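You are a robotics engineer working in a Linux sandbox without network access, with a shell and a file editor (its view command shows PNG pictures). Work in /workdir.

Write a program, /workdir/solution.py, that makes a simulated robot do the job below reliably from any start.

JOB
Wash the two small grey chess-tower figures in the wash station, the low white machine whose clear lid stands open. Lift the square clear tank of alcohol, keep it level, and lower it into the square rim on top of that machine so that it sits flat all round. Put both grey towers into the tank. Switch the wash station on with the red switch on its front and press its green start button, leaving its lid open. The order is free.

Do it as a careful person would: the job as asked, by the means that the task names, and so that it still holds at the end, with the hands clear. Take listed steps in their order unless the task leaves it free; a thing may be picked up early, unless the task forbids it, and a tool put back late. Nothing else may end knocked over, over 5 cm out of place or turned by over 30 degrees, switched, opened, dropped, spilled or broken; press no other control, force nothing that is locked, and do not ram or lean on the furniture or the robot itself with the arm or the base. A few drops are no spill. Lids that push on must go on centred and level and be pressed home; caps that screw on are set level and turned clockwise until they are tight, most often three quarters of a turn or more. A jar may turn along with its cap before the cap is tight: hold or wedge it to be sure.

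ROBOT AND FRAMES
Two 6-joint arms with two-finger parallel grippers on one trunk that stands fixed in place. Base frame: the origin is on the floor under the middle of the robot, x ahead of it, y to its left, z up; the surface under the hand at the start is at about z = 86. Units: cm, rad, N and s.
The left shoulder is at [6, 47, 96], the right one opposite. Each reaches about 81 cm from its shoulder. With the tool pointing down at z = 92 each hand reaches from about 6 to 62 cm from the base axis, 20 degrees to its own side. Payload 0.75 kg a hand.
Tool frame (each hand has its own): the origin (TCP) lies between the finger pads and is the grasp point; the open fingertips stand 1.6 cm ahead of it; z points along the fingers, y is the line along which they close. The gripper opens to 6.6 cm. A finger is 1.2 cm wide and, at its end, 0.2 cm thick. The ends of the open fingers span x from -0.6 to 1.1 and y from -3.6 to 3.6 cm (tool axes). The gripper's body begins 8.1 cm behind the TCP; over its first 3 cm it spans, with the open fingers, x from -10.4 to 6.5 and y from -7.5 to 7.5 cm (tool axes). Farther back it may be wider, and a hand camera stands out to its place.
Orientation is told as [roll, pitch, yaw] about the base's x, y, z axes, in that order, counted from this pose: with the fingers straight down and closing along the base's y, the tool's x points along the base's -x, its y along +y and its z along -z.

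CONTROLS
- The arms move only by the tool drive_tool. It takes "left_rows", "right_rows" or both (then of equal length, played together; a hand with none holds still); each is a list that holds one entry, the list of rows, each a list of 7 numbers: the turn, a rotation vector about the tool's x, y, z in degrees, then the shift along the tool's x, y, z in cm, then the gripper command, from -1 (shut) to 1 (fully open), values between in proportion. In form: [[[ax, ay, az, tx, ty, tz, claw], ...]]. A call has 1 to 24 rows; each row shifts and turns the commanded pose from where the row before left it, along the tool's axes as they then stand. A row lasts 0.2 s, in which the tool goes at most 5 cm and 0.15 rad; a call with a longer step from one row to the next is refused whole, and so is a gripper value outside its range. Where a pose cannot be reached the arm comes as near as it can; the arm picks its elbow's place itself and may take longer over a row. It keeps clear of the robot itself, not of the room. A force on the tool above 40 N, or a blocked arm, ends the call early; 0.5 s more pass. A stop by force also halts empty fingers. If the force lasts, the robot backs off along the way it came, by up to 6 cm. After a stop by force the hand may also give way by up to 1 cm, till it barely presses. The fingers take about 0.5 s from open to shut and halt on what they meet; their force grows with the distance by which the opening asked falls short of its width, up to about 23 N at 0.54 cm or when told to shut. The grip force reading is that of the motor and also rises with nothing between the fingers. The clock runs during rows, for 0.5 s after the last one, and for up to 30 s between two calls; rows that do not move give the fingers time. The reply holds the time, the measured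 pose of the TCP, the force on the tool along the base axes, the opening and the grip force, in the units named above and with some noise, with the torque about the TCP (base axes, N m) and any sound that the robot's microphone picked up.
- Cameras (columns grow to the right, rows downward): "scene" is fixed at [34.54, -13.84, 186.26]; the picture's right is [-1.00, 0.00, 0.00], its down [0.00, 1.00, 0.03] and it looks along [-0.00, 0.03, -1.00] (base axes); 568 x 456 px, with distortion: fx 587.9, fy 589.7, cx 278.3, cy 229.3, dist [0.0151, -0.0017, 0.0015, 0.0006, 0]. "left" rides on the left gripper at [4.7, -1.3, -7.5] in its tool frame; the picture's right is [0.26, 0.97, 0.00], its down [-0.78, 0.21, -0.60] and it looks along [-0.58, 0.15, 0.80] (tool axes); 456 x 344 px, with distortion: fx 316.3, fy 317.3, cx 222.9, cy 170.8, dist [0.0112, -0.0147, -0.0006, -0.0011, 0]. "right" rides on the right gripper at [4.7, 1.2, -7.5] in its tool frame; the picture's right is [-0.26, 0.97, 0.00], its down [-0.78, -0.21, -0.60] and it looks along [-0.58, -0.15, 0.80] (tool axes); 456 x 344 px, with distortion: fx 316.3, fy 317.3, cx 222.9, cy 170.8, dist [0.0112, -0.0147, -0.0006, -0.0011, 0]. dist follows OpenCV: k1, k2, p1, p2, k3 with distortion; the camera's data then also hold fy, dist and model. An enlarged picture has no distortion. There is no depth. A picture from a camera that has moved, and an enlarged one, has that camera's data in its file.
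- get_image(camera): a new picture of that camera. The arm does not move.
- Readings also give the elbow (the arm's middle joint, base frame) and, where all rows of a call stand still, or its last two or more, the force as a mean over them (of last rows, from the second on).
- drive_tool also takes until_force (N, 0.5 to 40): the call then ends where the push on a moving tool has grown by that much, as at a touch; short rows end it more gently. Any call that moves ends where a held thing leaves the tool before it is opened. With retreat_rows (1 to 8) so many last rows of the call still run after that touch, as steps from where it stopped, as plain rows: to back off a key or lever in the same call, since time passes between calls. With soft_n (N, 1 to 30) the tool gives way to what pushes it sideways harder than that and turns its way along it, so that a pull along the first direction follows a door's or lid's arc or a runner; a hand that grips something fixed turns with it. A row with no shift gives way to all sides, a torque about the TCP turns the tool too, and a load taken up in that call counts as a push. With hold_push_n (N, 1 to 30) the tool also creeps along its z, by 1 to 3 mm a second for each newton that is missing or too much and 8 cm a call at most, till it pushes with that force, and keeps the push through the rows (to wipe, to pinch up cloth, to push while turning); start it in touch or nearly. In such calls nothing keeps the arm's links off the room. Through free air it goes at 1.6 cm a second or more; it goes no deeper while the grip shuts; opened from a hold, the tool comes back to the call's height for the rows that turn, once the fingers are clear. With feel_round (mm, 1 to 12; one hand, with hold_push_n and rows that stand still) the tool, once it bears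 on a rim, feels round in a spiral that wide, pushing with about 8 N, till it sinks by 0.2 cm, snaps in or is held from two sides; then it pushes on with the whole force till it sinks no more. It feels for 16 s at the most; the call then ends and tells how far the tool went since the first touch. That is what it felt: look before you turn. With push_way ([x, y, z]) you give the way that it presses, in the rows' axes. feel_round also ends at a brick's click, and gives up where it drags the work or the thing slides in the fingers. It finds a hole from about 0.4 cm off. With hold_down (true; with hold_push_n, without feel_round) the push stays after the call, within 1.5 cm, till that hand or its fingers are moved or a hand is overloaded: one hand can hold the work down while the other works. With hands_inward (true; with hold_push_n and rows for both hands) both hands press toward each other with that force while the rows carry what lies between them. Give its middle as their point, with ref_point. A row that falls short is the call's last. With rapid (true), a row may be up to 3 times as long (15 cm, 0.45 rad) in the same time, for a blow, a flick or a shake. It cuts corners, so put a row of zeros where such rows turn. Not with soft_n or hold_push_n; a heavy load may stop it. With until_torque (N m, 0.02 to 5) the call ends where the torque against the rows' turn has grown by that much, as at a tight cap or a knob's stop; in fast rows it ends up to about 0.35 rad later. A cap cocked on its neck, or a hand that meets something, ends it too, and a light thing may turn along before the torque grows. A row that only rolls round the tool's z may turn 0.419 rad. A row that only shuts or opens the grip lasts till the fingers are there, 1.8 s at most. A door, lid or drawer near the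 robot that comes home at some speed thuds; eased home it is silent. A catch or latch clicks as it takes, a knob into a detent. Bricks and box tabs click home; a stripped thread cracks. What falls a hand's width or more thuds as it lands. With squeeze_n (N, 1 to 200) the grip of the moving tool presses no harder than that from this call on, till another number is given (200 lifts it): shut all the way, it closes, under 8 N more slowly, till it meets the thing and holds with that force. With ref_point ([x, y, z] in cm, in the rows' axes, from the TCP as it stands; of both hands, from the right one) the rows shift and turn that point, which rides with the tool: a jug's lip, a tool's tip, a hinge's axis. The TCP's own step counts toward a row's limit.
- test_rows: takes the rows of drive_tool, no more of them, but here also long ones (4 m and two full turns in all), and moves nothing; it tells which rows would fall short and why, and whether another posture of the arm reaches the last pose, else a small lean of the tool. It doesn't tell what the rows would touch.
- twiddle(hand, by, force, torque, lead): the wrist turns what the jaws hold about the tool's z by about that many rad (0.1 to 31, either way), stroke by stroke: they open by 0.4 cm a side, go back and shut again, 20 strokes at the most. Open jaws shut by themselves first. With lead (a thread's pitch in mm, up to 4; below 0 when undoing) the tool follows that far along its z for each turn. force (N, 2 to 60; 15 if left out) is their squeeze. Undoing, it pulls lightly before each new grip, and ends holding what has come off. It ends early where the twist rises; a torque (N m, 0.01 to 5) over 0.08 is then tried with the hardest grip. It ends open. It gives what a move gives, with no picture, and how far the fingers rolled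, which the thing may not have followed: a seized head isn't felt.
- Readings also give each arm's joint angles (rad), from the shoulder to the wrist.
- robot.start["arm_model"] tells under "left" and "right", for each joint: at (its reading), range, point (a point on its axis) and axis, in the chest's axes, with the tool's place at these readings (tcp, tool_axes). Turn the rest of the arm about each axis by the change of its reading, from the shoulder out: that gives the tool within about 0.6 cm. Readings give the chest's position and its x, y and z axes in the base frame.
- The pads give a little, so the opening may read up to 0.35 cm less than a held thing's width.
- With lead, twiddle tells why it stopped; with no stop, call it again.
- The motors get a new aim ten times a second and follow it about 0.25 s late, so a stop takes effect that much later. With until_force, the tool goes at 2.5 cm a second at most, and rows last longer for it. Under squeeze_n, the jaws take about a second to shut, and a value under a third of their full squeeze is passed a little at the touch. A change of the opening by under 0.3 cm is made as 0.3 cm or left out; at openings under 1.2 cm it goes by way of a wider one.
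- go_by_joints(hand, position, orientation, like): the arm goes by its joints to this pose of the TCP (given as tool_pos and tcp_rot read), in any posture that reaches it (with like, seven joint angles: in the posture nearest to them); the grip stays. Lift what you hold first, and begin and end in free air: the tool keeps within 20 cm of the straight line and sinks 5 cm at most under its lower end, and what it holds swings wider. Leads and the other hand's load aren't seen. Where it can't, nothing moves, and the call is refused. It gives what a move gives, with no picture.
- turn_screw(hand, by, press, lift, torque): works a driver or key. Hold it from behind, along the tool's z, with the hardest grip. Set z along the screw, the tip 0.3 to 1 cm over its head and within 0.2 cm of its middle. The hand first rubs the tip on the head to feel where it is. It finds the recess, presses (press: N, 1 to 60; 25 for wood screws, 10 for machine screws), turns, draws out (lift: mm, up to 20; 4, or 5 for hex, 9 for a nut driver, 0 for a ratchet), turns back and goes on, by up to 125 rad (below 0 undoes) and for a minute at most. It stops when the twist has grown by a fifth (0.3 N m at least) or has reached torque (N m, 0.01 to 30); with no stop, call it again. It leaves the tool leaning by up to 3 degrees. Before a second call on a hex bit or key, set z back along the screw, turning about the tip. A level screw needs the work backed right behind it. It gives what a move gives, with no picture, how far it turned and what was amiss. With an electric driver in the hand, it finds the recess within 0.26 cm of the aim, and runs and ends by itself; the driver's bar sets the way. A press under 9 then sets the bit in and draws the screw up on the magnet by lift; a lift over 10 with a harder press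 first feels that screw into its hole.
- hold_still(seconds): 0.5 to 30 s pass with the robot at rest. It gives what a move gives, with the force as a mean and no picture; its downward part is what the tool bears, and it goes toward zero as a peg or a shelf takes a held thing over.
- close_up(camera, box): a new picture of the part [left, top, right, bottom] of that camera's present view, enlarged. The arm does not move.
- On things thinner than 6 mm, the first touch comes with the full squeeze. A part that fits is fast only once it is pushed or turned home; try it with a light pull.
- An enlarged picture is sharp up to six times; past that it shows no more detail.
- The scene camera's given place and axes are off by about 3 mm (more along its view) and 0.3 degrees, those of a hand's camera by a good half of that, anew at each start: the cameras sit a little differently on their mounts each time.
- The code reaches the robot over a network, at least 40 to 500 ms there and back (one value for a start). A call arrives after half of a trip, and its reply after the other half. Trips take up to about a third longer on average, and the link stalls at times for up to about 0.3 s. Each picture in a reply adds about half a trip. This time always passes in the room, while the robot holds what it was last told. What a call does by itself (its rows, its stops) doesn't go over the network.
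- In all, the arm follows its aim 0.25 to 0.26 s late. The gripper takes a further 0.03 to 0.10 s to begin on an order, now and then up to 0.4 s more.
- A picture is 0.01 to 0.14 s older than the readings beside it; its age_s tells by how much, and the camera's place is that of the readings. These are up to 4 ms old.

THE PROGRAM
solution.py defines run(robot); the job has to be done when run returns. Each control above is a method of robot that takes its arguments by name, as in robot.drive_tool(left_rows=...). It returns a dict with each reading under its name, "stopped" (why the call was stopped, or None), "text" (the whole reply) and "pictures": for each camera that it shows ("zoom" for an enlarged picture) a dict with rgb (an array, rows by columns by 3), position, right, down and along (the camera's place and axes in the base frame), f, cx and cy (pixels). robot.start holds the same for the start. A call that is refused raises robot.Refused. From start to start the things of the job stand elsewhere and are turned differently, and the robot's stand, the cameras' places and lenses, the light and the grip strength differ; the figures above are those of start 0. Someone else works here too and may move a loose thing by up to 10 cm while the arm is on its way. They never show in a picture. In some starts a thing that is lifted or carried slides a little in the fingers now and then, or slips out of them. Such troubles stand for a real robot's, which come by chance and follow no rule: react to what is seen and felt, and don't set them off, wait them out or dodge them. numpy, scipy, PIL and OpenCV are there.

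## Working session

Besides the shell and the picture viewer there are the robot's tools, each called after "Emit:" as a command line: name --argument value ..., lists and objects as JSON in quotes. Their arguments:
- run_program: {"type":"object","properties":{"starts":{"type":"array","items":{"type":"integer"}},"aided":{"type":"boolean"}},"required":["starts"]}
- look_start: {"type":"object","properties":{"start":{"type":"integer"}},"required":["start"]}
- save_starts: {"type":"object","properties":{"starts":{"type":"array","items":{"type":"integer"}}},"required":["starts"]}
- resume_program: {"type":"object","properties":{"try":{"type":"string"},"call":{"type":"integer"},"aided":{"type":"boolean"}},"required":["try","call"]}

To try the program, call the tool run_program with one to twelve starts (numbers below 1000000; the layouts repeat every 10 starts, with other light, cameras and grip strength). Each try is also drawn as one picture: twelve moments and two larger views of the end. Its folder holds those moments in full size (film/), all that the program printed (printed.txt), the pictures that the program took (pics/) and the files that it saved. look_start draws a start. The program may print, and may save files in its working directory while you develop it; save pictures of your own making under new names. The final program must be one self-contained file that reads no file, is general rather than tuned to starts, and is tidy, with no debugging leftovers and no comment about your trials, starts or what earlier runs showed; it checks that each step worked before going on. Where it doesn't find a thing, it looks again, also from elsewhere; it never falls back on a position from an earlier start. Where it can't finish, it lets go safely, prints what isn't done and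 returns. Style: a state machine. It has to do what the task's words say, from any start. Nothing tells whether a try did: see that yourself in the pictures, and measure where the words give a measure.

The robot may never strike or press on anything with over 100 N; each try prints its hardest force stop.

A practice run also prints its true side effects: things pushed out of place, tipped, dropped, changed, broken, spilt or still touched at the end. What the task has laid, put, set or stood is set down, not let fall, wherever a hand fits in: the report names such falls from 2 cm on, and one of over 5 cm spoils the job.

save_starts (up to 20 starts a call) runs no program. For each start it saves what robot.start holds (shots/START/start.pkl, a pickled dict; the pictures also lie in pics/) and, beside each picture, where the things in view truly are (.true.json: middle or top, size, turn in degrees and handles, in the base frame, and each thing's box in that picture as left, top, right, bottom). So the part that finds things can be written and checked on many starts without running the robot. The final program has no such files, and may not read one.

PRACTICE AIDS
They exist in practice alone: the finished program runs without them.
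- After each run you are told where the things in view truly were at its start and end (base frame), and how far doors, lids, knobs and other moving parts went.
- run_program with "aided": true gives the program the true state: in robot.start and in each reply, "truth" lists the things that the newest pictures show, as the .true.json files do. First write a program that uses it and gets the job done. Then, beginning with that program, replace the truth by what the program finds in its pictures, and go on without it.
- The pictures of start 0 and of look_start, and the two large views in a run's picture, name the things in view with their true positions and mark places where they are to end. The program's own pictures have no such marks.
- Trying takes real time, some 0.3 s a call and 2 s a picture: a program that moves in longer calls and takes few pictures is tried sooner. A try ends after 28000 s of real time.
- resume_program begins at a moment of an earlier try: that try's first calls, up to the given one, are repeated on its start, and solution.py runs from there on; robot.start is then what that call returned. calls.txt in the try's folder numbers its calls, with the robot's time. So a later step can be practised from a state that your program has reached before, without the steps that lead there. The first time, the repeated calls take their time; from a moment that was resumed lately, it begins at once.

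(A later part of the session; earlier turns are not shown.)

```bash
cd /workdir/dev; wc -l p_*.py
```

```text
  322 p_arm.py
  156 p_edge.py
  164 p_geom.py
   21 p_head.py
  590 p_job.py
   69 p_panel.py
  110 p_plan.py
   65 p_room.py
  199 p_scene.py
   63 p_station.py
   79 p_tank.py
 1838 total
```

```bash
cd /workdir/dev; cat p_head.py p_geom.py p_edge.py p_station.py
```

```text
"""Washes the two tower figures in the wash station.

The state machine (Job) goes through these parts; each is checked, and tried again where it went wrong:

    orient          find the station, calibrate each arm on it, and find the machines that stand beside it
    survey_towers   fetch_tower, then dunk_tower (right hand) or relay_tower (left hand), till both are in the tank
    survey_tank     grip_tank, lift_tank, carry_tank, seat_tank, release_tank; regrip_tank if it sits askew
    switch_on       slide the red switch and read the display
    press_start     press the green button till it clicks

The towers go in while the tank stands on the table, where the hand reaches down into it with ease.
Lengths are in cm; poses are in the base frame unless told otherwise.
"""
from collections import Counter

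import cv2
import numpy as np
from scipy.linalg import block_diag
from scipy.spatial.transform import Rotation

X, Y, Z = np.eye(3)


# ---------------------------------------------------------------- geometry

def unit(v):
    return v / np.linalg.norm(v, axis=-1, keepdims=True)


def turn(rotvec):
    """Rotation matrices of rotation vectors."""
    rotvec = np.asarray(rotvec, float)
    return Rotation.from_rotvec(rotvec.reshape(-1, 3)).as_matrix().reshape(rotvec.shape + (3,))


def about(axis, degrees):
    return turn(np.radians(degrees)[..., None] * axis)


def rotvec_of(matrix):
    return Rotation.from_matrix(matrix.reshape(-1, 3, 3)).as_rotvec().reshape(matrix.shape[:-1])


def rotated(R, v):
    return (R @ v[..., None])[..., 0]


def wrapped(angle, period):
    return (angle + period / 2) % period - period / 2


def grid(*axes):
    """All combinations of the given values, one per row."""
    return np.stack(np.meshgrid(*axes, indexing="ij"), -1).reshape(-1, len(axes)).astype(float)


class Pose:
    """A rigid frame, or an array of them: origin p (cm) and axes R (columns)."""

    def __init__(self, p=(0, 0, 0), R=np.eye(3)):
        shape = np.broadcast_shapes(np.shape(p)[:-1], np.shape(R)[:-2])
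        self.p = np.broadcast_to(p, shape + (3,)).astype(float)
        self.R = np.broadcast_to(R, shape + (3, 3)).astype(float)

    def __getitem__(self, index):
        return Pose(self.p[index], self.R[index])

    def __matmul__(self, other):
        return Pose(rotated(self.R, other.p) + self.p, self.R @ other.R)

    def __call__(self, points):
        turned = np.asarray(points, float) @ self.R.swapaxes(-1, -2)
        return turned + (self.p if np.ndim(points) == 1 else self.p[..., None, :])

    def inv(self):
        back = self.R.swapaxes(-1, -2)
        return Pose(-rotated(back, self.p), back)

    def shifted(self, by):
        return Pose(self.p + by, self.R)

    def nudged(self, x, pivot=None):
        """Turned by x[3:] about pivot (default: the origin) and shifted by x[:3], in the parent's axes."""
        pivot = self.p if pivot is None else pivot
        W = turn(x[..., 3:])
        return Pose(rotated(W, self.p - pivot) + pivot + x[..., :3], W @ self.R)

    def minus(self, other):
        """The nudge that takes other here."""
        return np.concatenate([self.p - other.p, rotvec_of(self.R @ other.R.swapaxes(-1, -2))], -1)

    @property
    def yaw(self):
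        return np.degrees(np.arctan2(self.R[..., 1, 0], self.R[..., 0, 0]))

    @property
    def tilt(self):
        return np.degrees(np.arccos(np.clip(self.R[..., 2, 2], -1, 1)))


class Box:
    """A box between two corners in the frame of pose."""

    def __init__(self, pose, low, high):
        self.pose, self.low, self.high = pose, np.array(low, float), np.array(high, float)

    def distance(self, points):
        """Negative inside."""
        local = self.pose.inv()(points)
        beyond = np.maximum(self.low - local, local - self.high)
        return np.linalg.norm(np.maximum(beyond, 0), axis=-1) + np.minimum(beyond.max(-1), 0)

    def corners(self):
        return self.pose(grid(*zip(self.low, self.high)))

    def skin(self, spacing):
        """Points spread over the faces."""
        points = grid(*(np.linspace(a, b, int(np.ceil((b - a) / spacing)) + 1) for a, b in zip(self.low, self.high)))
        return self.pose(points[((points == self.low) | (points == self.high)).any(1)])


class View:
    """A picture with its camera."""

    def __init__(self, picture):
        self.rgb = np.asarray(picture["rgb"], np.float32)
        axes = np.array([picture["right"], picture["down"], picture["along"]]).T
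        self.pose = Pose(picture["position"], Rotation.from_matrix(axes).as_matrix())
        self.f = np.array([picture["f"], picture.get("fy", picture["f"])])
        self.c = np.array([picture["cx"], picture["cy"]])
        self.dist = np.array(picture.get("dist", np.zeros(5)), float)
        self.size = np.array(self.rgb.shape[1::-1])
        self.free = np.ones(self.rgb.shape[:2], np.uint8)

    def distort(self, n):
        k1, k2, p1, p2, _ = self.dist
        x, y = n[..., 0], n[..., 1]
        r = np.minimum(x * x + y * y, 1.5)
        g = 1 + k1 * r + k2 * r * r
        return np.stack([x * g + 2 * p1 * x * y + p2 * (r + 2 * x * x),
                         y * g + p1 * (r + 2 * y * y) + 2 * p2 * x * y], -1)

    def pixels(self, local):
        """Pixels of points given in the camera's own axes."""
        n = np.clip(local[..., :2] / np.maximum(local[..., 2:], 0.3), -20, 20)
        return self.distort(n) * self.f + self.c

    def project(self, points):
        return self.pixels(self.pose.inv()(points))

    def rays(self, pixels):
        n = (np.asarray(pixels, float) - self.c) / self.f
        n = 2 * n - self.distort(n)
        return unit(np.concatenate([n, np.ones_like(n[..., :1])], -1)) @ self.pose.R.T

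    def sample(self, image, pixels, outside=0):
        flat = np.asarray(pixels, np.float32).reshape(-1, 1, 2)
        columns = 1024
        padded = np.resize(flat, (-(-len(flat) // columns) * columns, 1, 2)).reshape(-1, columns, 2)
        values = cv2.remap(image, padded, None, cv2.INTER_LINEAR, borderValue=outside)
        return values.reshape(-1, *image.shape[2:])[:len(flat)].reshape(pixels.shape[:-1] + image.shape[2:])

    def sees(self, pixels):
        return self.sample(self.free, pixels) > 0

    def scale_at(self, point):
        """Pixels per cm."""
        return self.f[0] / np.linalg.norm(point - self.pose.p)

    def box_round(self, points):
        pixels = self.project(points)
        low = np.clip(pixels.min(0), 0, self.size - 30)
        return [int(edge) for edge in (*low, *np.clip(pixels.max(0), low + 30, self.size))]

    def hide(self, points, margin=0):
        """Marks the outline of these points (base frame) as hidden."""
        hull = cv2.convexHull(np.int32(self.project(points)))
        cv2.fillConvexPoly(self.free, hull, 0)
        if margin:
            cv2.polylines(self.free, [hull], True, 0, int(2 * margin))


def photo(robot, camera, box=None):
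    reply = robot.close_up(camera=camera, box=box) if box else robot.get_image(camera=camera)
    return View(reply["pictures"]["zoom" if box else camera])


# ---------------------------------------------------------------- fitting edge models to pictures

class Edges:
    """Points on a model's edges, each with its edge's direction and the side on which the picture is brighter."""

    def __init__(self):
        self.points, self.along, self.bright = np.zeros((3, 0, 3))

    def add(self, points, along, bright, keep=True):
        points, along, bright, keep = np.broadcast_arrays(points, along, bright, np.reshape(keep, (-1, 1)))
        keep = keep[:, 0]
        self.points = np.vstack([self.points, points[keep]])
        self.along = np.vstack([self.along, unit(along[keep])])
        self.bright = np.vstack([self.bright, unit(bright[keep])])
        return self

    def line(self, middle, half, bright, count=24, keep=None):
        points = np.linspace(middle - half, middle + half, count)
        return self.add(points, half, bright, keep(points) if keep else True)

    def past(self, box, eye):
        """Those that the box does not screen from eye."""
        way = self.points[:, None] + unit(eye - self.points)[:, None] * np.arange(0.8, 25, 0.5)[:, None]
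        return Edges().add(self.points, self.along, self.bright, box.distance(way).min(1) > 0)

    def seen(self, view, pose):
        """Pixels of the points and unit normals toward the bright side, for the model at pose."""
        pixels = view.project(pose(self.points))
        t = unit(view.project(pose(self.points + 0.05 * self.along)) - pixels + 1e-9)
        normals = np.stack([-t[:, 1], t[:, 0]], -1)
        side = view.project(pose(self.points + 0.05 * self.bright)) - pixels
        return pixels, normals * np.where((side * normals).sum(1) < 0, -1, 1)[:, None]


def outline(pieces, eye, count=70):
    """The outline, seen from eye, of a dark body made of convex pieces (each given by points on its skin)."""
    points = np.vstack(pieces)
    axes = Rotation.align_vectors([points.mean(0) - eye], [Z])[0].as_matrix()
    local = (points - eye) @ axes
    flat = local[:, :2] / local[:, 2:]
    scale = 480 / np.ptp(flat, axis=0).max()
    corner = flat.min(0) - 10 / scale
    dots = (flat - corner) * scale
    mask = np.zeros((500, 500), np.uint8)
    for piece in np.split(dots, np.cumsum([len(p) for p in pieces])[:-1]):
        cv2.fillConvexPoly(mask, cv2.convexHull(np.int32(piece + 0.5)), 1)
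    border = max(cv2.findContours(mask, cv2.RETR_EXTERNAL, cv2.CHAIN_APPROX_NONE)[0], key=len)[:, 0]
    k = np.linspace(0, len(border), count, endpoint=False).astype(int)
    along = np.c_[border[(k + 8) % len(border)] - border[k - 8], np.zeros(count)]
    depth = local[np.linalg.norm(border[k, None] - dots, axis=-1).argmin(1), 2:]
    lifted = eye + depth * np.c_[border[k] / scale + corner, np.ones(count)] @ axes.T
    return Edges().add(lifted, along @ axes.T, np.cross(Z, along) @ axes.T)


def blurred(image, sigma):
    return cv2.GaussianBlur(image, (0, 0), sigma)


def spread_of(xy, z, tilt, yaw):
    """How far a pose may be off, from cm and degrees."""
    return np.r_[xy, xy, z, np.radians([tilt, tilt, yaw])]


class Sight:
    """A model as one picture shows it. model gives its Edges for an eye; a rise of clear in image is a sure edge.
    In an image of several channels any change counts. frame tells how the model rides on the pose that is sought."""

    def __init__(self, view, image, model, clear, frame=lambda pose: pose):
        self.view, self.image, self.model, self.clear, self.frame = view, image, model, clear, frame

    def edges(self, pose):
        """The edges, their pixels and their normals."""
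        edges = self.model(self.frame(pose).inv()(self.view.pose.p))
        return edges, *edges.seen(self.view, self.frame(pose))

    def contrast(self, pose, poses, span, unseen=0.3):
        """From -1 to 1 for each of the poses near pose: how the image rises across the edges, span pixels each way."""
        view, soft = self.view, blurred(self.image, span / 2)
        edges, _, normals = self.edges(pose)
        pixels = view.pixels((view.pose.inv() @ self.frame(poses))(edges.points))
        a, b = pixels + span * normals, pixels - span * normals
        step = np.clip((view.sample(soft, a) - view.sample(soft, b)) / self.clear, -1, 1)
        return np.where(view.sees(a) & view.sees(b), step, unseen).mean(-1)

    def locate(self, pose, reach):
        """Finds, for each edge point, the steepest rise within reach pixels of it."""
        self.found, pixels, self.normals = self.edges(pose)
        steps = np.arange(-reach - 1.5, reach + 1.51, 0.25)
        probes = pixels[:, None] + self.normals[:, None] * steps[:, None]
        t = np.stack([self.normals[:, 1], -self.normals[:, 0]], -1)[:, None]
        profile = np.mean([self.view.sample(self.image, probes + k * t) for k in (-3, -1.5, 0, 1.5, 3)], 0)
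        slope, steps = profile[:, 4:] - profile[:, :-4], steps[2:-2]
        if slope.ndim > 2:
            slope = np.linalg.norm(slope, axis=-1)
        peaks = (slope >= np.roll(slope, 1, 1)) & (slope >= np.roll(slope, -1, 1)) & (np.abs(steps) <= reach)
        k = (peaks * slope * (1 - 0.6 * (steps / reach) ** 2)).argmax(1)[:, None]
        rows = np.arange(len(pixels))[:, None]
        near = np.clip(k + np.arange(-4, 5), 0, len(steps) - 1)
        mass = np.maximum(slope[rows, near] - 0.7 * slope[rows, k], 0) + 1e-9
        self.pixels = pixels + self.normals * ((mass * steps[near]).sum(1) / mass.sum(1))[:, None]
        self.visible = self.view.sees(probes[:, 0]) & self.view.sees(probes[:, -1])
        self.weight = np.clip((peaks * slope)[rows, k][:, 0] / self.clear - 0.3, 0, 1) * self.visible

    def misses(self, poses):
        return ((self.view.project(self.frame(poses)(self.found.points)) - self.pixels) * self.normals).sum(-1)


def search(sights, pose, spread, pivot, spans, seed):
    """A shrinking random search for the pose with the most contrast."""
    rng = np.random.default_rng(seed)
    mean, cov = np.zeros(6), np.eye(6)
    for span in np.repeat(spans, 2):
        x = rng.multivariate_normal(mean, cov, 400)
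        score = np.mean([sight.contrast(pose, pose.nudged(x * spread, pivot), span) for sight in sights], 0)
        best = x[np.argsort(0.004 * (x ** 2).sum(1) - score)[:30]]
        mean, cov = best.mean(0), 1.5 * np.cov(best.T) + 0.1 * cov
    return pose.nudged(mean * spread, pivot)


class Fit:
    """Least squares on the edges found near a model's, held to a prior pose by its spread about pivot."""

    def __init__(self, sights, pose, prior, spread, pivot, reaches):
        x = pose.minus(prior)
        x[:3] = pose.p - prior.nudged(x * [0, 0, 0, 1, 1, 1], pivot).p
        for reach in reaches:
            for sight in sights:
                sight.locate(pose, reach)
            weight = np.concatenate([sight.weight for sight in sights])
            for _ in range(4):
                trials = prior.nudged(x + 1e-4 * np.eye(7, 6, -1), pivot)
                misses = np.hstack([sight.misses(trials) for sight in sights])
                slopes = (misses[1:] - misses[0]) / 1e-4
                w = weight / (1 + (misses[0] / (0.3 * reach)) ** 2) ** 2 / 4
                stiffness = slopes * w @ slopes.T + np.diag(spread ** -2.0)
                x = x - np.linalg.solve(stiffness, slopes @ (w * misses[0]) + x / spread ** 2)
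            pose = prior.nudged(x, pivot)
        self.pose, self.miss, self.doubt = pose, misses[0], np.linalg.inv(stiffness)
        self.sights = sights
        self.visible = np.concatenate([sight.visible for sight in sights])
        self.hit = (weight > 0.5) & (np.abs(self.miss) < reaches[-1] / 2)
        self.share = self.hit.sum() / max(self.visible.sum(), 1)


def best_fit(rough, sights, guess, spread, pivot, spans, reaches, enough=0.9, tries=4):
    """The best of some fits, each from a coarse search in the rough sights."""
    best = None
    for seed in range(tries):
        fit = Fit(sights, search(rough, guess, spread, pivot, spans, seed), guess, 2 * spread, pivot, reaches)
        if best is None or fit.hit.sum() > best.hit.sum():
            best = fit
        if best.share > enough:
            break
    return best


# ---------------------------------------------------------------- the wash station
# Its frame: origin in the middle of the seat, x from front to back, z up.

BODY_HALF, BODY_HEIGHT = 10.5, 6.0
ROUND_RADIUS, ROUND_LEVEL = 1.55, -1.15
RIM_OUT, RIM_IN, RIM_HEIGHT = 7.08, 6.71, 1.2
PANEL_FRONT, PANEL_HALF, PANEL_TOP = 10.72, 9.68, -1.25
SIDES = [X, Y, -X, -Y]


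def station_outline(eye):
    """The white body's outline as seen from eye."""
    def past_the_rim(points):
        crossing = points + (eye - points) * ((RIM_HEIGHT - points[:, 2]) / (eye[2] - points[:, 2]))[:, None]
        return np.abs(crossing[:, :2]).max(1) > RIM_OUT + 0.6

    edges = Edges()
    for out in SIDES:
        half = np.cross(Z, out) * (BODY_HALF - 1.6)
        if eye @ out < BODY_HALF:
            axis = out * (BODY_HALF - ROUND_RADIUS) + Z * ROUND_LEVEL
            u, v = (eye - axis) @ out, (eye - axis) @ Z
            angle = np.arctan2(v, u) - np.arccos(ROUND_RADIUS / np.hypot(u, v))
            normal = out * np.cos(angle) + Z * np.sin(angle)
            edges.line(axis + ROUND_RADIUS * normal, half, -normal, keep=past_the_rim)
        elif out[0] < 0:
            edges.line(out * PANEL_FRONT + Z * PANEL_TOP, half, Z)
            for side in (Y, -Y) * int(-eye[0] - PANEL_FRONT > 0.25 * eye[2]):
                edges.line(out * PANEL_FRONT + side * PANEL_HALF + Z * (PANEL_TOP - 1.5), Z, side, 5)
    return edges


def station_edges(eye):
    """The outline and the edges of the rim's bright top."""
    edges = station_outline(eye)
    for out in SIDES:
        half = np.cross(Z, out) * (RIM_IN - 0.5)
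        outside = eye @ out > RIM_OUT
        if outside:
            edges.line(out * RIM_OUT + Z * RIM_HEIGHT, half, -out)
        if not outside or eye @ out - RIM_OUT < 0.7 * eye[2]:
            edges.line(out * RIM_IN + Z * RIM_HEIGHT, half, out)
    return edges


def whiteness(view):
    white = view.rgb[..., 1:].mean(2)
    return blurred(white / np.percentile(white, 98), 0.7)


def fit_station(view, guess, spread, pivot, scale=1.0):
    rough = [Sight(view, np.log(view.rgb[..., 2] + 12), station_outline, 0.35)]
    fine = [Sight(view, whiteness(view), station_edges, 0.012)]
    return best_fit(rough, fine, guess, spread, pivot, scale * np.array([20, 12, 7, 4, 2.5]), (6, 4, 3, 2, 2))


def refit_station(view, station, tank):
    """From a camera whose place is nearly known, past the tank."""
    screen = Box(station.inv() @ tank, TANK.low, TANK.high)
    sight = Sight(view, whiteness(view), lambda eye: station_edges(eye).past(screen, eye), 0.008)
    return Fit([sight], station, station, spread_of(0.3, 0.3, 0.6, 0.6), view.pose.p, (10, 7, 4, 3, 3))
```

```bash
cd /workdir/dev; cat p_scene.py p_room.py
```

```text
# ---------------------------------------------------------------- finding things on the table

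TOWER_PROFILE = [(0, 1.7), (0.6, 1.72), (1.1, 1.22), (3.6, 1.0), (4.1, 1.42), (4.7, 1.42), (4.75, 1.3), (5.25, 1.3)]
LYING = Pose((-2.4, 0, 1.65), about(Y, 93.5))
LIQUID_LEVEL, LIQUID_HALF = 7.15, 6.33
REACHED_X, REACHED_Y = (15, 80), (-60, 60)


def ring(radius, z, count=32):
    angles = np.linspace(0, 2 * np.pi, count, endpoint=False)
    return np.c_[radius * np.cos(angles), radius * np.sin(angles), np.full(count, z)]


def square(half, z, count=7):
    """Points round a square."""
    side = np.c_[np.linspace(-half, half, count, endpoint=False), np.full(count, half), np.full(count, z)]
    return np.vstack(Pose(R=about(Z, np.arange(4) * 90))(side))


def places(xs, ys, z, yaws=(0,)):
    """Level poses on a grid."""
    x, y, yaw = grid(xs, ys, yaws).T
    return Pose(np.c_[x, y, np.full(len(x), z)], about(Z, yaw))


def mean_at(view, image, poses, points, unseen):
    """For each pose: the mean of image over the points; those out of sight count as unseen."""
    pixels = view.pixels((view.pose.inv() @ poses)(points))
    return np.where(view.sees(pixels), view.sample(image, pixels), unseen).mean(-1)


def peaks(points, mark, least, apart, most):
    """The points with the highest marks, the best first, that lie well apart."""
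    found, mark = [], mark.copy()
    while mark.max() > least and len(found) < most:
        found.append(points[mark.argmax()])
        mark[np.linalg.norm(points - found[-1], axis=1) < apart] = 0
    return found


def warmth(view, sigma=0.8):
    """How much redder than blue: high on wood, low on all that is grey or white."""
    soft = blurred(view.rgb, sigma)
    return np.log((soft[..., 0] + 8) / (soft[..., 2] + 8))


def on_wood(view, warm):
    """A function that gives an image's usual value on the bare table."""
    pixels = view.project(places(np.arange(*REACHED_X), np.arange(*REACHED_Y), TABLE).p)
    pixels = pixels[view.sees(pixels)]
    values, light = view.sample(warm, pixels), view.sample(view.rgb[..., 1], pixels)
    pixels = pixels[(values > 0.3) & (values < 0.9) & (light > np.percentile(light, 40))]
    return lambda image: np.median(view.sample(image, pixels))


def spot_station(view):
    """Roughly: the white square of the station's size."""
    blue = blurred(view.rgb[..., 2], 1.0)
    white = np.clip(blue / np.percentile(blue, 98), 0.5, 0.85)
    poses = places(np.arange(*REACHED_X, 1.5), np.arange(*REACHED_Y, 1.5), TABLE + BODY_HEIGHT, np.arange(-45, 45, 9))
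    inside = np.vstack([square(9, -0.3, 6), square(4, 0, 2)])
    mark = mean_at(view, white, poses, inside, 0.65) - mean_at(view, white, poses, square(12.5, -2, 6), 0.6)
    return poses[mark.argmax()]


def find_table(view, station):
    """A frame on the table, at the edge before the station where its bright top ends."""
    xs = np.arange(-45, -12, 0.5)
    pixels = view.project(station(places(xs, np.arange(-30, 31), -BODY_HEIGHT).p)).reshape(len(xs), -1, 2)
    light, seen = np.log(view.sample(blurred(view.rgb[..., 0], 1.0), pixels) + 12), view.sees(pixels)
    rise = np.clip(light[3:] - light[:-3], -0.5, 0.5) * (seen[3:] & seen[:-3])
    front = xs[np.flatnonzero(rise.mean(1) > 0.6 * rise.mean(1).max())[-1]] + 0.5
    return station @ Pose((front, 0, -BODY_HEIGHT))


def find_machine(view, table, side):
    """Boxes round the machine on that side of the station, by the corner of its black foot, or None.
    The curing chamber shows its amber lid at a height at which the printer's front is still black."""
    foot = Edges().line(5.5 * side * Y + 0.4 * Z, 4 * Y, -X, 16).line(10 * X + 0.4 * Z, 8.5 * X, -side * Y, 24)
    light = np.log(blurred(view.rgb[..., 0], 0.8) + 12)
    corners = table @ places(np.arange(2, 25, 0.3), side * np.arange(13, 45, 0.3), 0)
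    mark = Sight(view, light, lambda eye: foot, 1.0).contrast(table @ Pose((10, side * 28, 0)), corners, 4, 0)
    if mark.max() < 0.38:
        return None
    corner = corners[mark.argmax()]
    corner = Fit([Sight(view, light, lambda eye: foot, 0.08)], corner, corner, spread_of(0.5, 0.01, 0.01, 0.5),
                 corner.p, (5, 4)).pose
    amber = mean_at(view, warmth(view), corner, grid((0.3,), side * np.arange(2, 14), (7.5, 8, 8.5)), 0) > 0.33
    return machine_boxes(corner, side, CHAMBER if amber else PRINTER)


def grey_on_bright(view, soft):
    """An image in which grey things are dark, both against wood and against white."""
    return warmth(view, soft) + 0.4 * np.log(blurred(view.rgb[..., 1], soft) + 8)


def tank_outline(eye):
    """The liquid's edges, and the feet of the walls that face the eye."""
    edges = Edges()
    for out in SIDES:
        half, facing = np.cross(Z, out) * (LIQUID_HALF - 0.7), (eye @ out - TANK_HALF) / eye[2]
        if facing > 0.2:
            edges.line(out * TANK_HALF, half, out)
        if facing < 0.6:
            edges.line(out * LIQUID_HALF + Z * LIQUID_LEVEL, half, out)
    return edges


def spot_tank(view, table, station):
    """Roughly: the grey square of the tank's size on the table."""
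    warm, light = warmth(view, 1.5), blurred(view.rgb[..., 1], 1.5)
    light /= np.percentile(light, 98)
    grey = np.clip((on_wood(view, warm)(warm) - warm) / 0.25, 0, 1) * (light > 0.2) * (light < 0.8)
    poses = table @ places(np.arange(4, 45), np.arange(-50, 51), 0, np.arange(-45, 45, 15))
    poses = poses[np.abs(station.inv()(poses.p)[:, :2]).max(1) > BODY_HALF + TANK_HALF - 1]
    inside = np.vstack([square(5.2, LIQUID_LEVEL, 4), square(2.5, LIQUID_LEVEL, 2)])
    mark = mean_at(view, grey, poses, inside, 0.4) - 0.7 * mean_at(view, grey, poses, square(8, LIQUID_LEVEL, 5), 0.3)
    return poses[mark.argmax()] if mark.max() > 0.35 else None


def fit_tank(view, guess, spread, pivot):
    """The tank on the table, by its liquid's grey against the wood."""
    cm = view.scale_at(guess(LIQUID_LEVEL * Z))
    soft = max(0.8, 0.06 * cm)
    image = grey_on_bright(view, soft)
    return best_fit([Sight(view, image, tank_outline, 0.25)], [Sight(view, image, tank_outline, 0.015 / soft)],
                    guess, spread, pivot, cm * np.array([1.6, 0.9, 0.5, 0.3]), cm * np.array([0.6, 0.4, 0.4]), 0.8, 3)


def towers_in_tank(view, tank):
    """Their feet. A tower is a solid grey patch among the wires, between which the wood shows."""
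    cm = view.scale_at(tank(LIQUID_LEVEL * Z))
    disc = cv2.getStructuringElement(cv2.MORPH_ELLIPSE, (int(1.9 * cm) | 1,) * 2)
    solid = cv2.dilate(warmth(view, max(0.8, 0.1 * cm)), disc)
    points = tank(grid(*[np.arange(-5, 5.1, 0.25)] * 2, (6.5,)))
    warm = view.sample(solid, view.project(points))
    return [point - (6.5 - TANK_GRID) * Z for point in peaks(points, np.percentile(warm, 65) - warm, 0.1, 3.9, 2)]


def tower_outline(eye):
    return outline([np.vstack([ring(r, z) for z, r in np.linspace(low, high, 4)])
                    for low, high in zip(TOWER_PROFILE, TOWER_PROFILE[1:])], eye)


def spot_towers(view, table):
    """Roughly, the likeliest first: the middles of small grey things on the table."""
    warm, light = warmth(view, 1.0), blurred(view.rgb[..., 1], 1.0)
    wood = on_wood(view, warm)
    grey = np.clip((wood(warm) - warm) / 0.35, 0, 1) * (light < 1.25 * wood(light))
    poses = table @ places(np.arange(1, 42, 0.5), np.arange(-45, 45, 0.5), 2.2)
    inside = np.vstack([ring(1.0, 0, 8), ring(0.4, 0, 4)])
    mark = mean_at(view, grey, poses, inside, 0) - mean_at(view, grey, poses, ring(3.4, 0, 16), 0.1)
    return peaks(poses.p, mark, 0.45, 3.2, 5)


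def fit_tower(view, guess, spread):
    cm = view.scale_at(guess.p)
    soft = max(1.0, 0.04 * cm)
    warm = warmth(view, soft)
    colour = np.dstack([warm, 0.5 * np.log(blurred(view.rgb[..., 1], soft) + 8)])
    rough, fine = [Sight(view, warm, tower_outline, 0.25)], [Sight(view, colour, tower_outline, 0.04 / soft)]
    spans, reaches = cm * np.array([1.0, 0.5, 0.25, 0.12]), cm * np.array([0.3, 0.24, 0.24])
    return best_fit(rough, fine, guess, spread, guess(2.5 * Z), spans, reaches, 0.85, 2)


def tower_at(view, spot):
    """The fit of a tower near the spot, standing or lying, or None where the outline is not a tower's."""
    place = Pose([*spot[:2], TABLE])
    fit = fit_tower(view, place, spread_of(0.7, 0.01, 0.01, 0.01))
    if fit.share < 0.75:
        lying = [fit_tower(view, place @ Pose(R=about(Z, yaw)) @ LYING, spread_of(0.7, 0.01, 0.01, 15))
                 for yaw in range(0, 360, 45)]
        fit = max([fit] + lying, key=lambda fit: fit.share * (fit.hit.sum() > 25))
    return fit if fit.share > 0.6 and fit.hit.sum() > 25 else None


def sight_tower(view, tower):
    """The tower's pose in a near view of a hand's camera, or None."""
    fit = fit_tower(view, tower, spread_of(1.0, 0.5, 1.5, 0.01 if tower.tilt < 45 else 8))
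    if fit.share < 0.5 or fit.visible.sum() < 30:
        return None
    axes = about(Z, np.degrees(fit.pose.minus(tower)[5]) * (tower.tilt > 45)) @ tower.R
    return Pose(fit.pose(3.5 * Z) - 3.5 * axes[:, 2], axes)


def hide_black(view):
    light = blurred(view.rgb.max(2), 0.7)
    view.free &= cv2.erode(np.uint8(light > 0.22 * np.percentile(light, 98)), np.ones((3, 3)))


def changed_area(before, after, tank):
    """How many cm2 round the tank have turned from wood to grey, or back, between two views of the same camera."""
    pixels = before.project(tank(grid(*[np.arange(-9.5, 9.6, 0.5)] * 2, (LIQUID_LEVEL,))))
    for view in (before, after):
        hide_black(view)
    change = np.abs(before.sample(warmth(before, 2.0) - warmth(after, 2.0), pixels))
    return 0.25 * ((change > 0.18) & before.sees(pixels) & after.sees(pixels)).sum()


# ---------------------------------------------------------------- the room

TABLE = 86.0
TANK_HALF, TANK_HEIGHT, TANK_GRID = 6.5, 10.0, 2.55
TANK = Box(Pose(), (-TANK_HALF, -TANK_HALF, 0), (TANK_HALF, TANK_HALF, TANK_HEIGHT))
TOWER = Box(Pose(), (-1.4, -1.4, 0), (1.4, 1.4, 5.3))
CHAMBER = ((10.2, 11.0, 6.4), (9.7, 10.2, 21.5))        # half depth, half width and top of the base and of the lid
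PRINTER = ((10.7, 10.5, 9.4), (10.4, 9.3, 31.6))


class Room:
    """The things that the arms keep clear of, as named lists of boxes above the table."""

    def __init__(self):
        self.things = {}

    def distance(self, points, ignore=()):
        least = points[..., 2] - (-np.inf if "table" in ignore else TABLE)
        for name, boxes in self.things.items():
            for box in boxes * (name not in ignore):
                least = np.minimum(least, box.distance(points))
        return least

    def height_above(self, points):
        """How far the points can sink before one of them meets something."""
        drops = np.arange(0, 60, 0.25)
        return drops[(self.distance(points - drops[:, None, None] * Z).min(1) < 0).argmax()]

    def hide(self, view, *names):
        for name in names:
            for box in self.things.get(name, []):
                view.hide(box.corners())


def station_boxes(station):
    """The body, the rim and the controls."""
    return [Box(station, (-BODY_HALF, -BODY_HALF, -BODY_HEIGHT), (BODY_HALF, BODY_HALF, 0)),
            Box(station, (-RIM_OUT, -RIM_OUT, 0), (RIM_OUT, RIM_OUT, RIM_HEIGHT)),
            Box(station, (-12.4, -9, -4), (-BODY_HALF, 9, -2))]


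def lid_boxes(station):
    return [Box(station, (BODY_HALF, -9.2, 0), (25, 9.2, 24))]


def machine_boxes(corner, side, sizes):
    """The base, the lid, its handle and the controls. corner: of the foot, at the front and toward the station."""
    depth, width, height = sizes[0]
    middle = corner @ Pose((depth, side * width, 0))
    return [Box(middle, (-x - 0.2, -y - 0.2, 0), (x + 0.2, y + 0.2, z + 0.2)) for x, y, z in sizes] + [
        Box(middle, (-depth - 3.2, -4.5, height + 3), (-depth, 4.5, height + 6)),
        Box(middle, (-depth - 2, -9.8, 2), (-depth, 9.8, 4.2))]


def unseen_boxes(station):
    """Where things may stand before the sides have been looked at: low ones anywhere, machines farther out."""
    return [Box(station, (-20, -70, -BODY_HEIGHT), (15, 70, 4))] + [
        Box(station @ Pose(side * 48 * Y), (-12, -24, 0), (15, 24, 26)) for side in (1, -1)]


def tank_boxes(tank):
    """The four walls."""
    return [Box(tank @ Pose(R=about(Z, 90 * k)), (TANK_HALF - 0.3, -TANK_HALF, 0), TANK.high) for k in range(4)]
```

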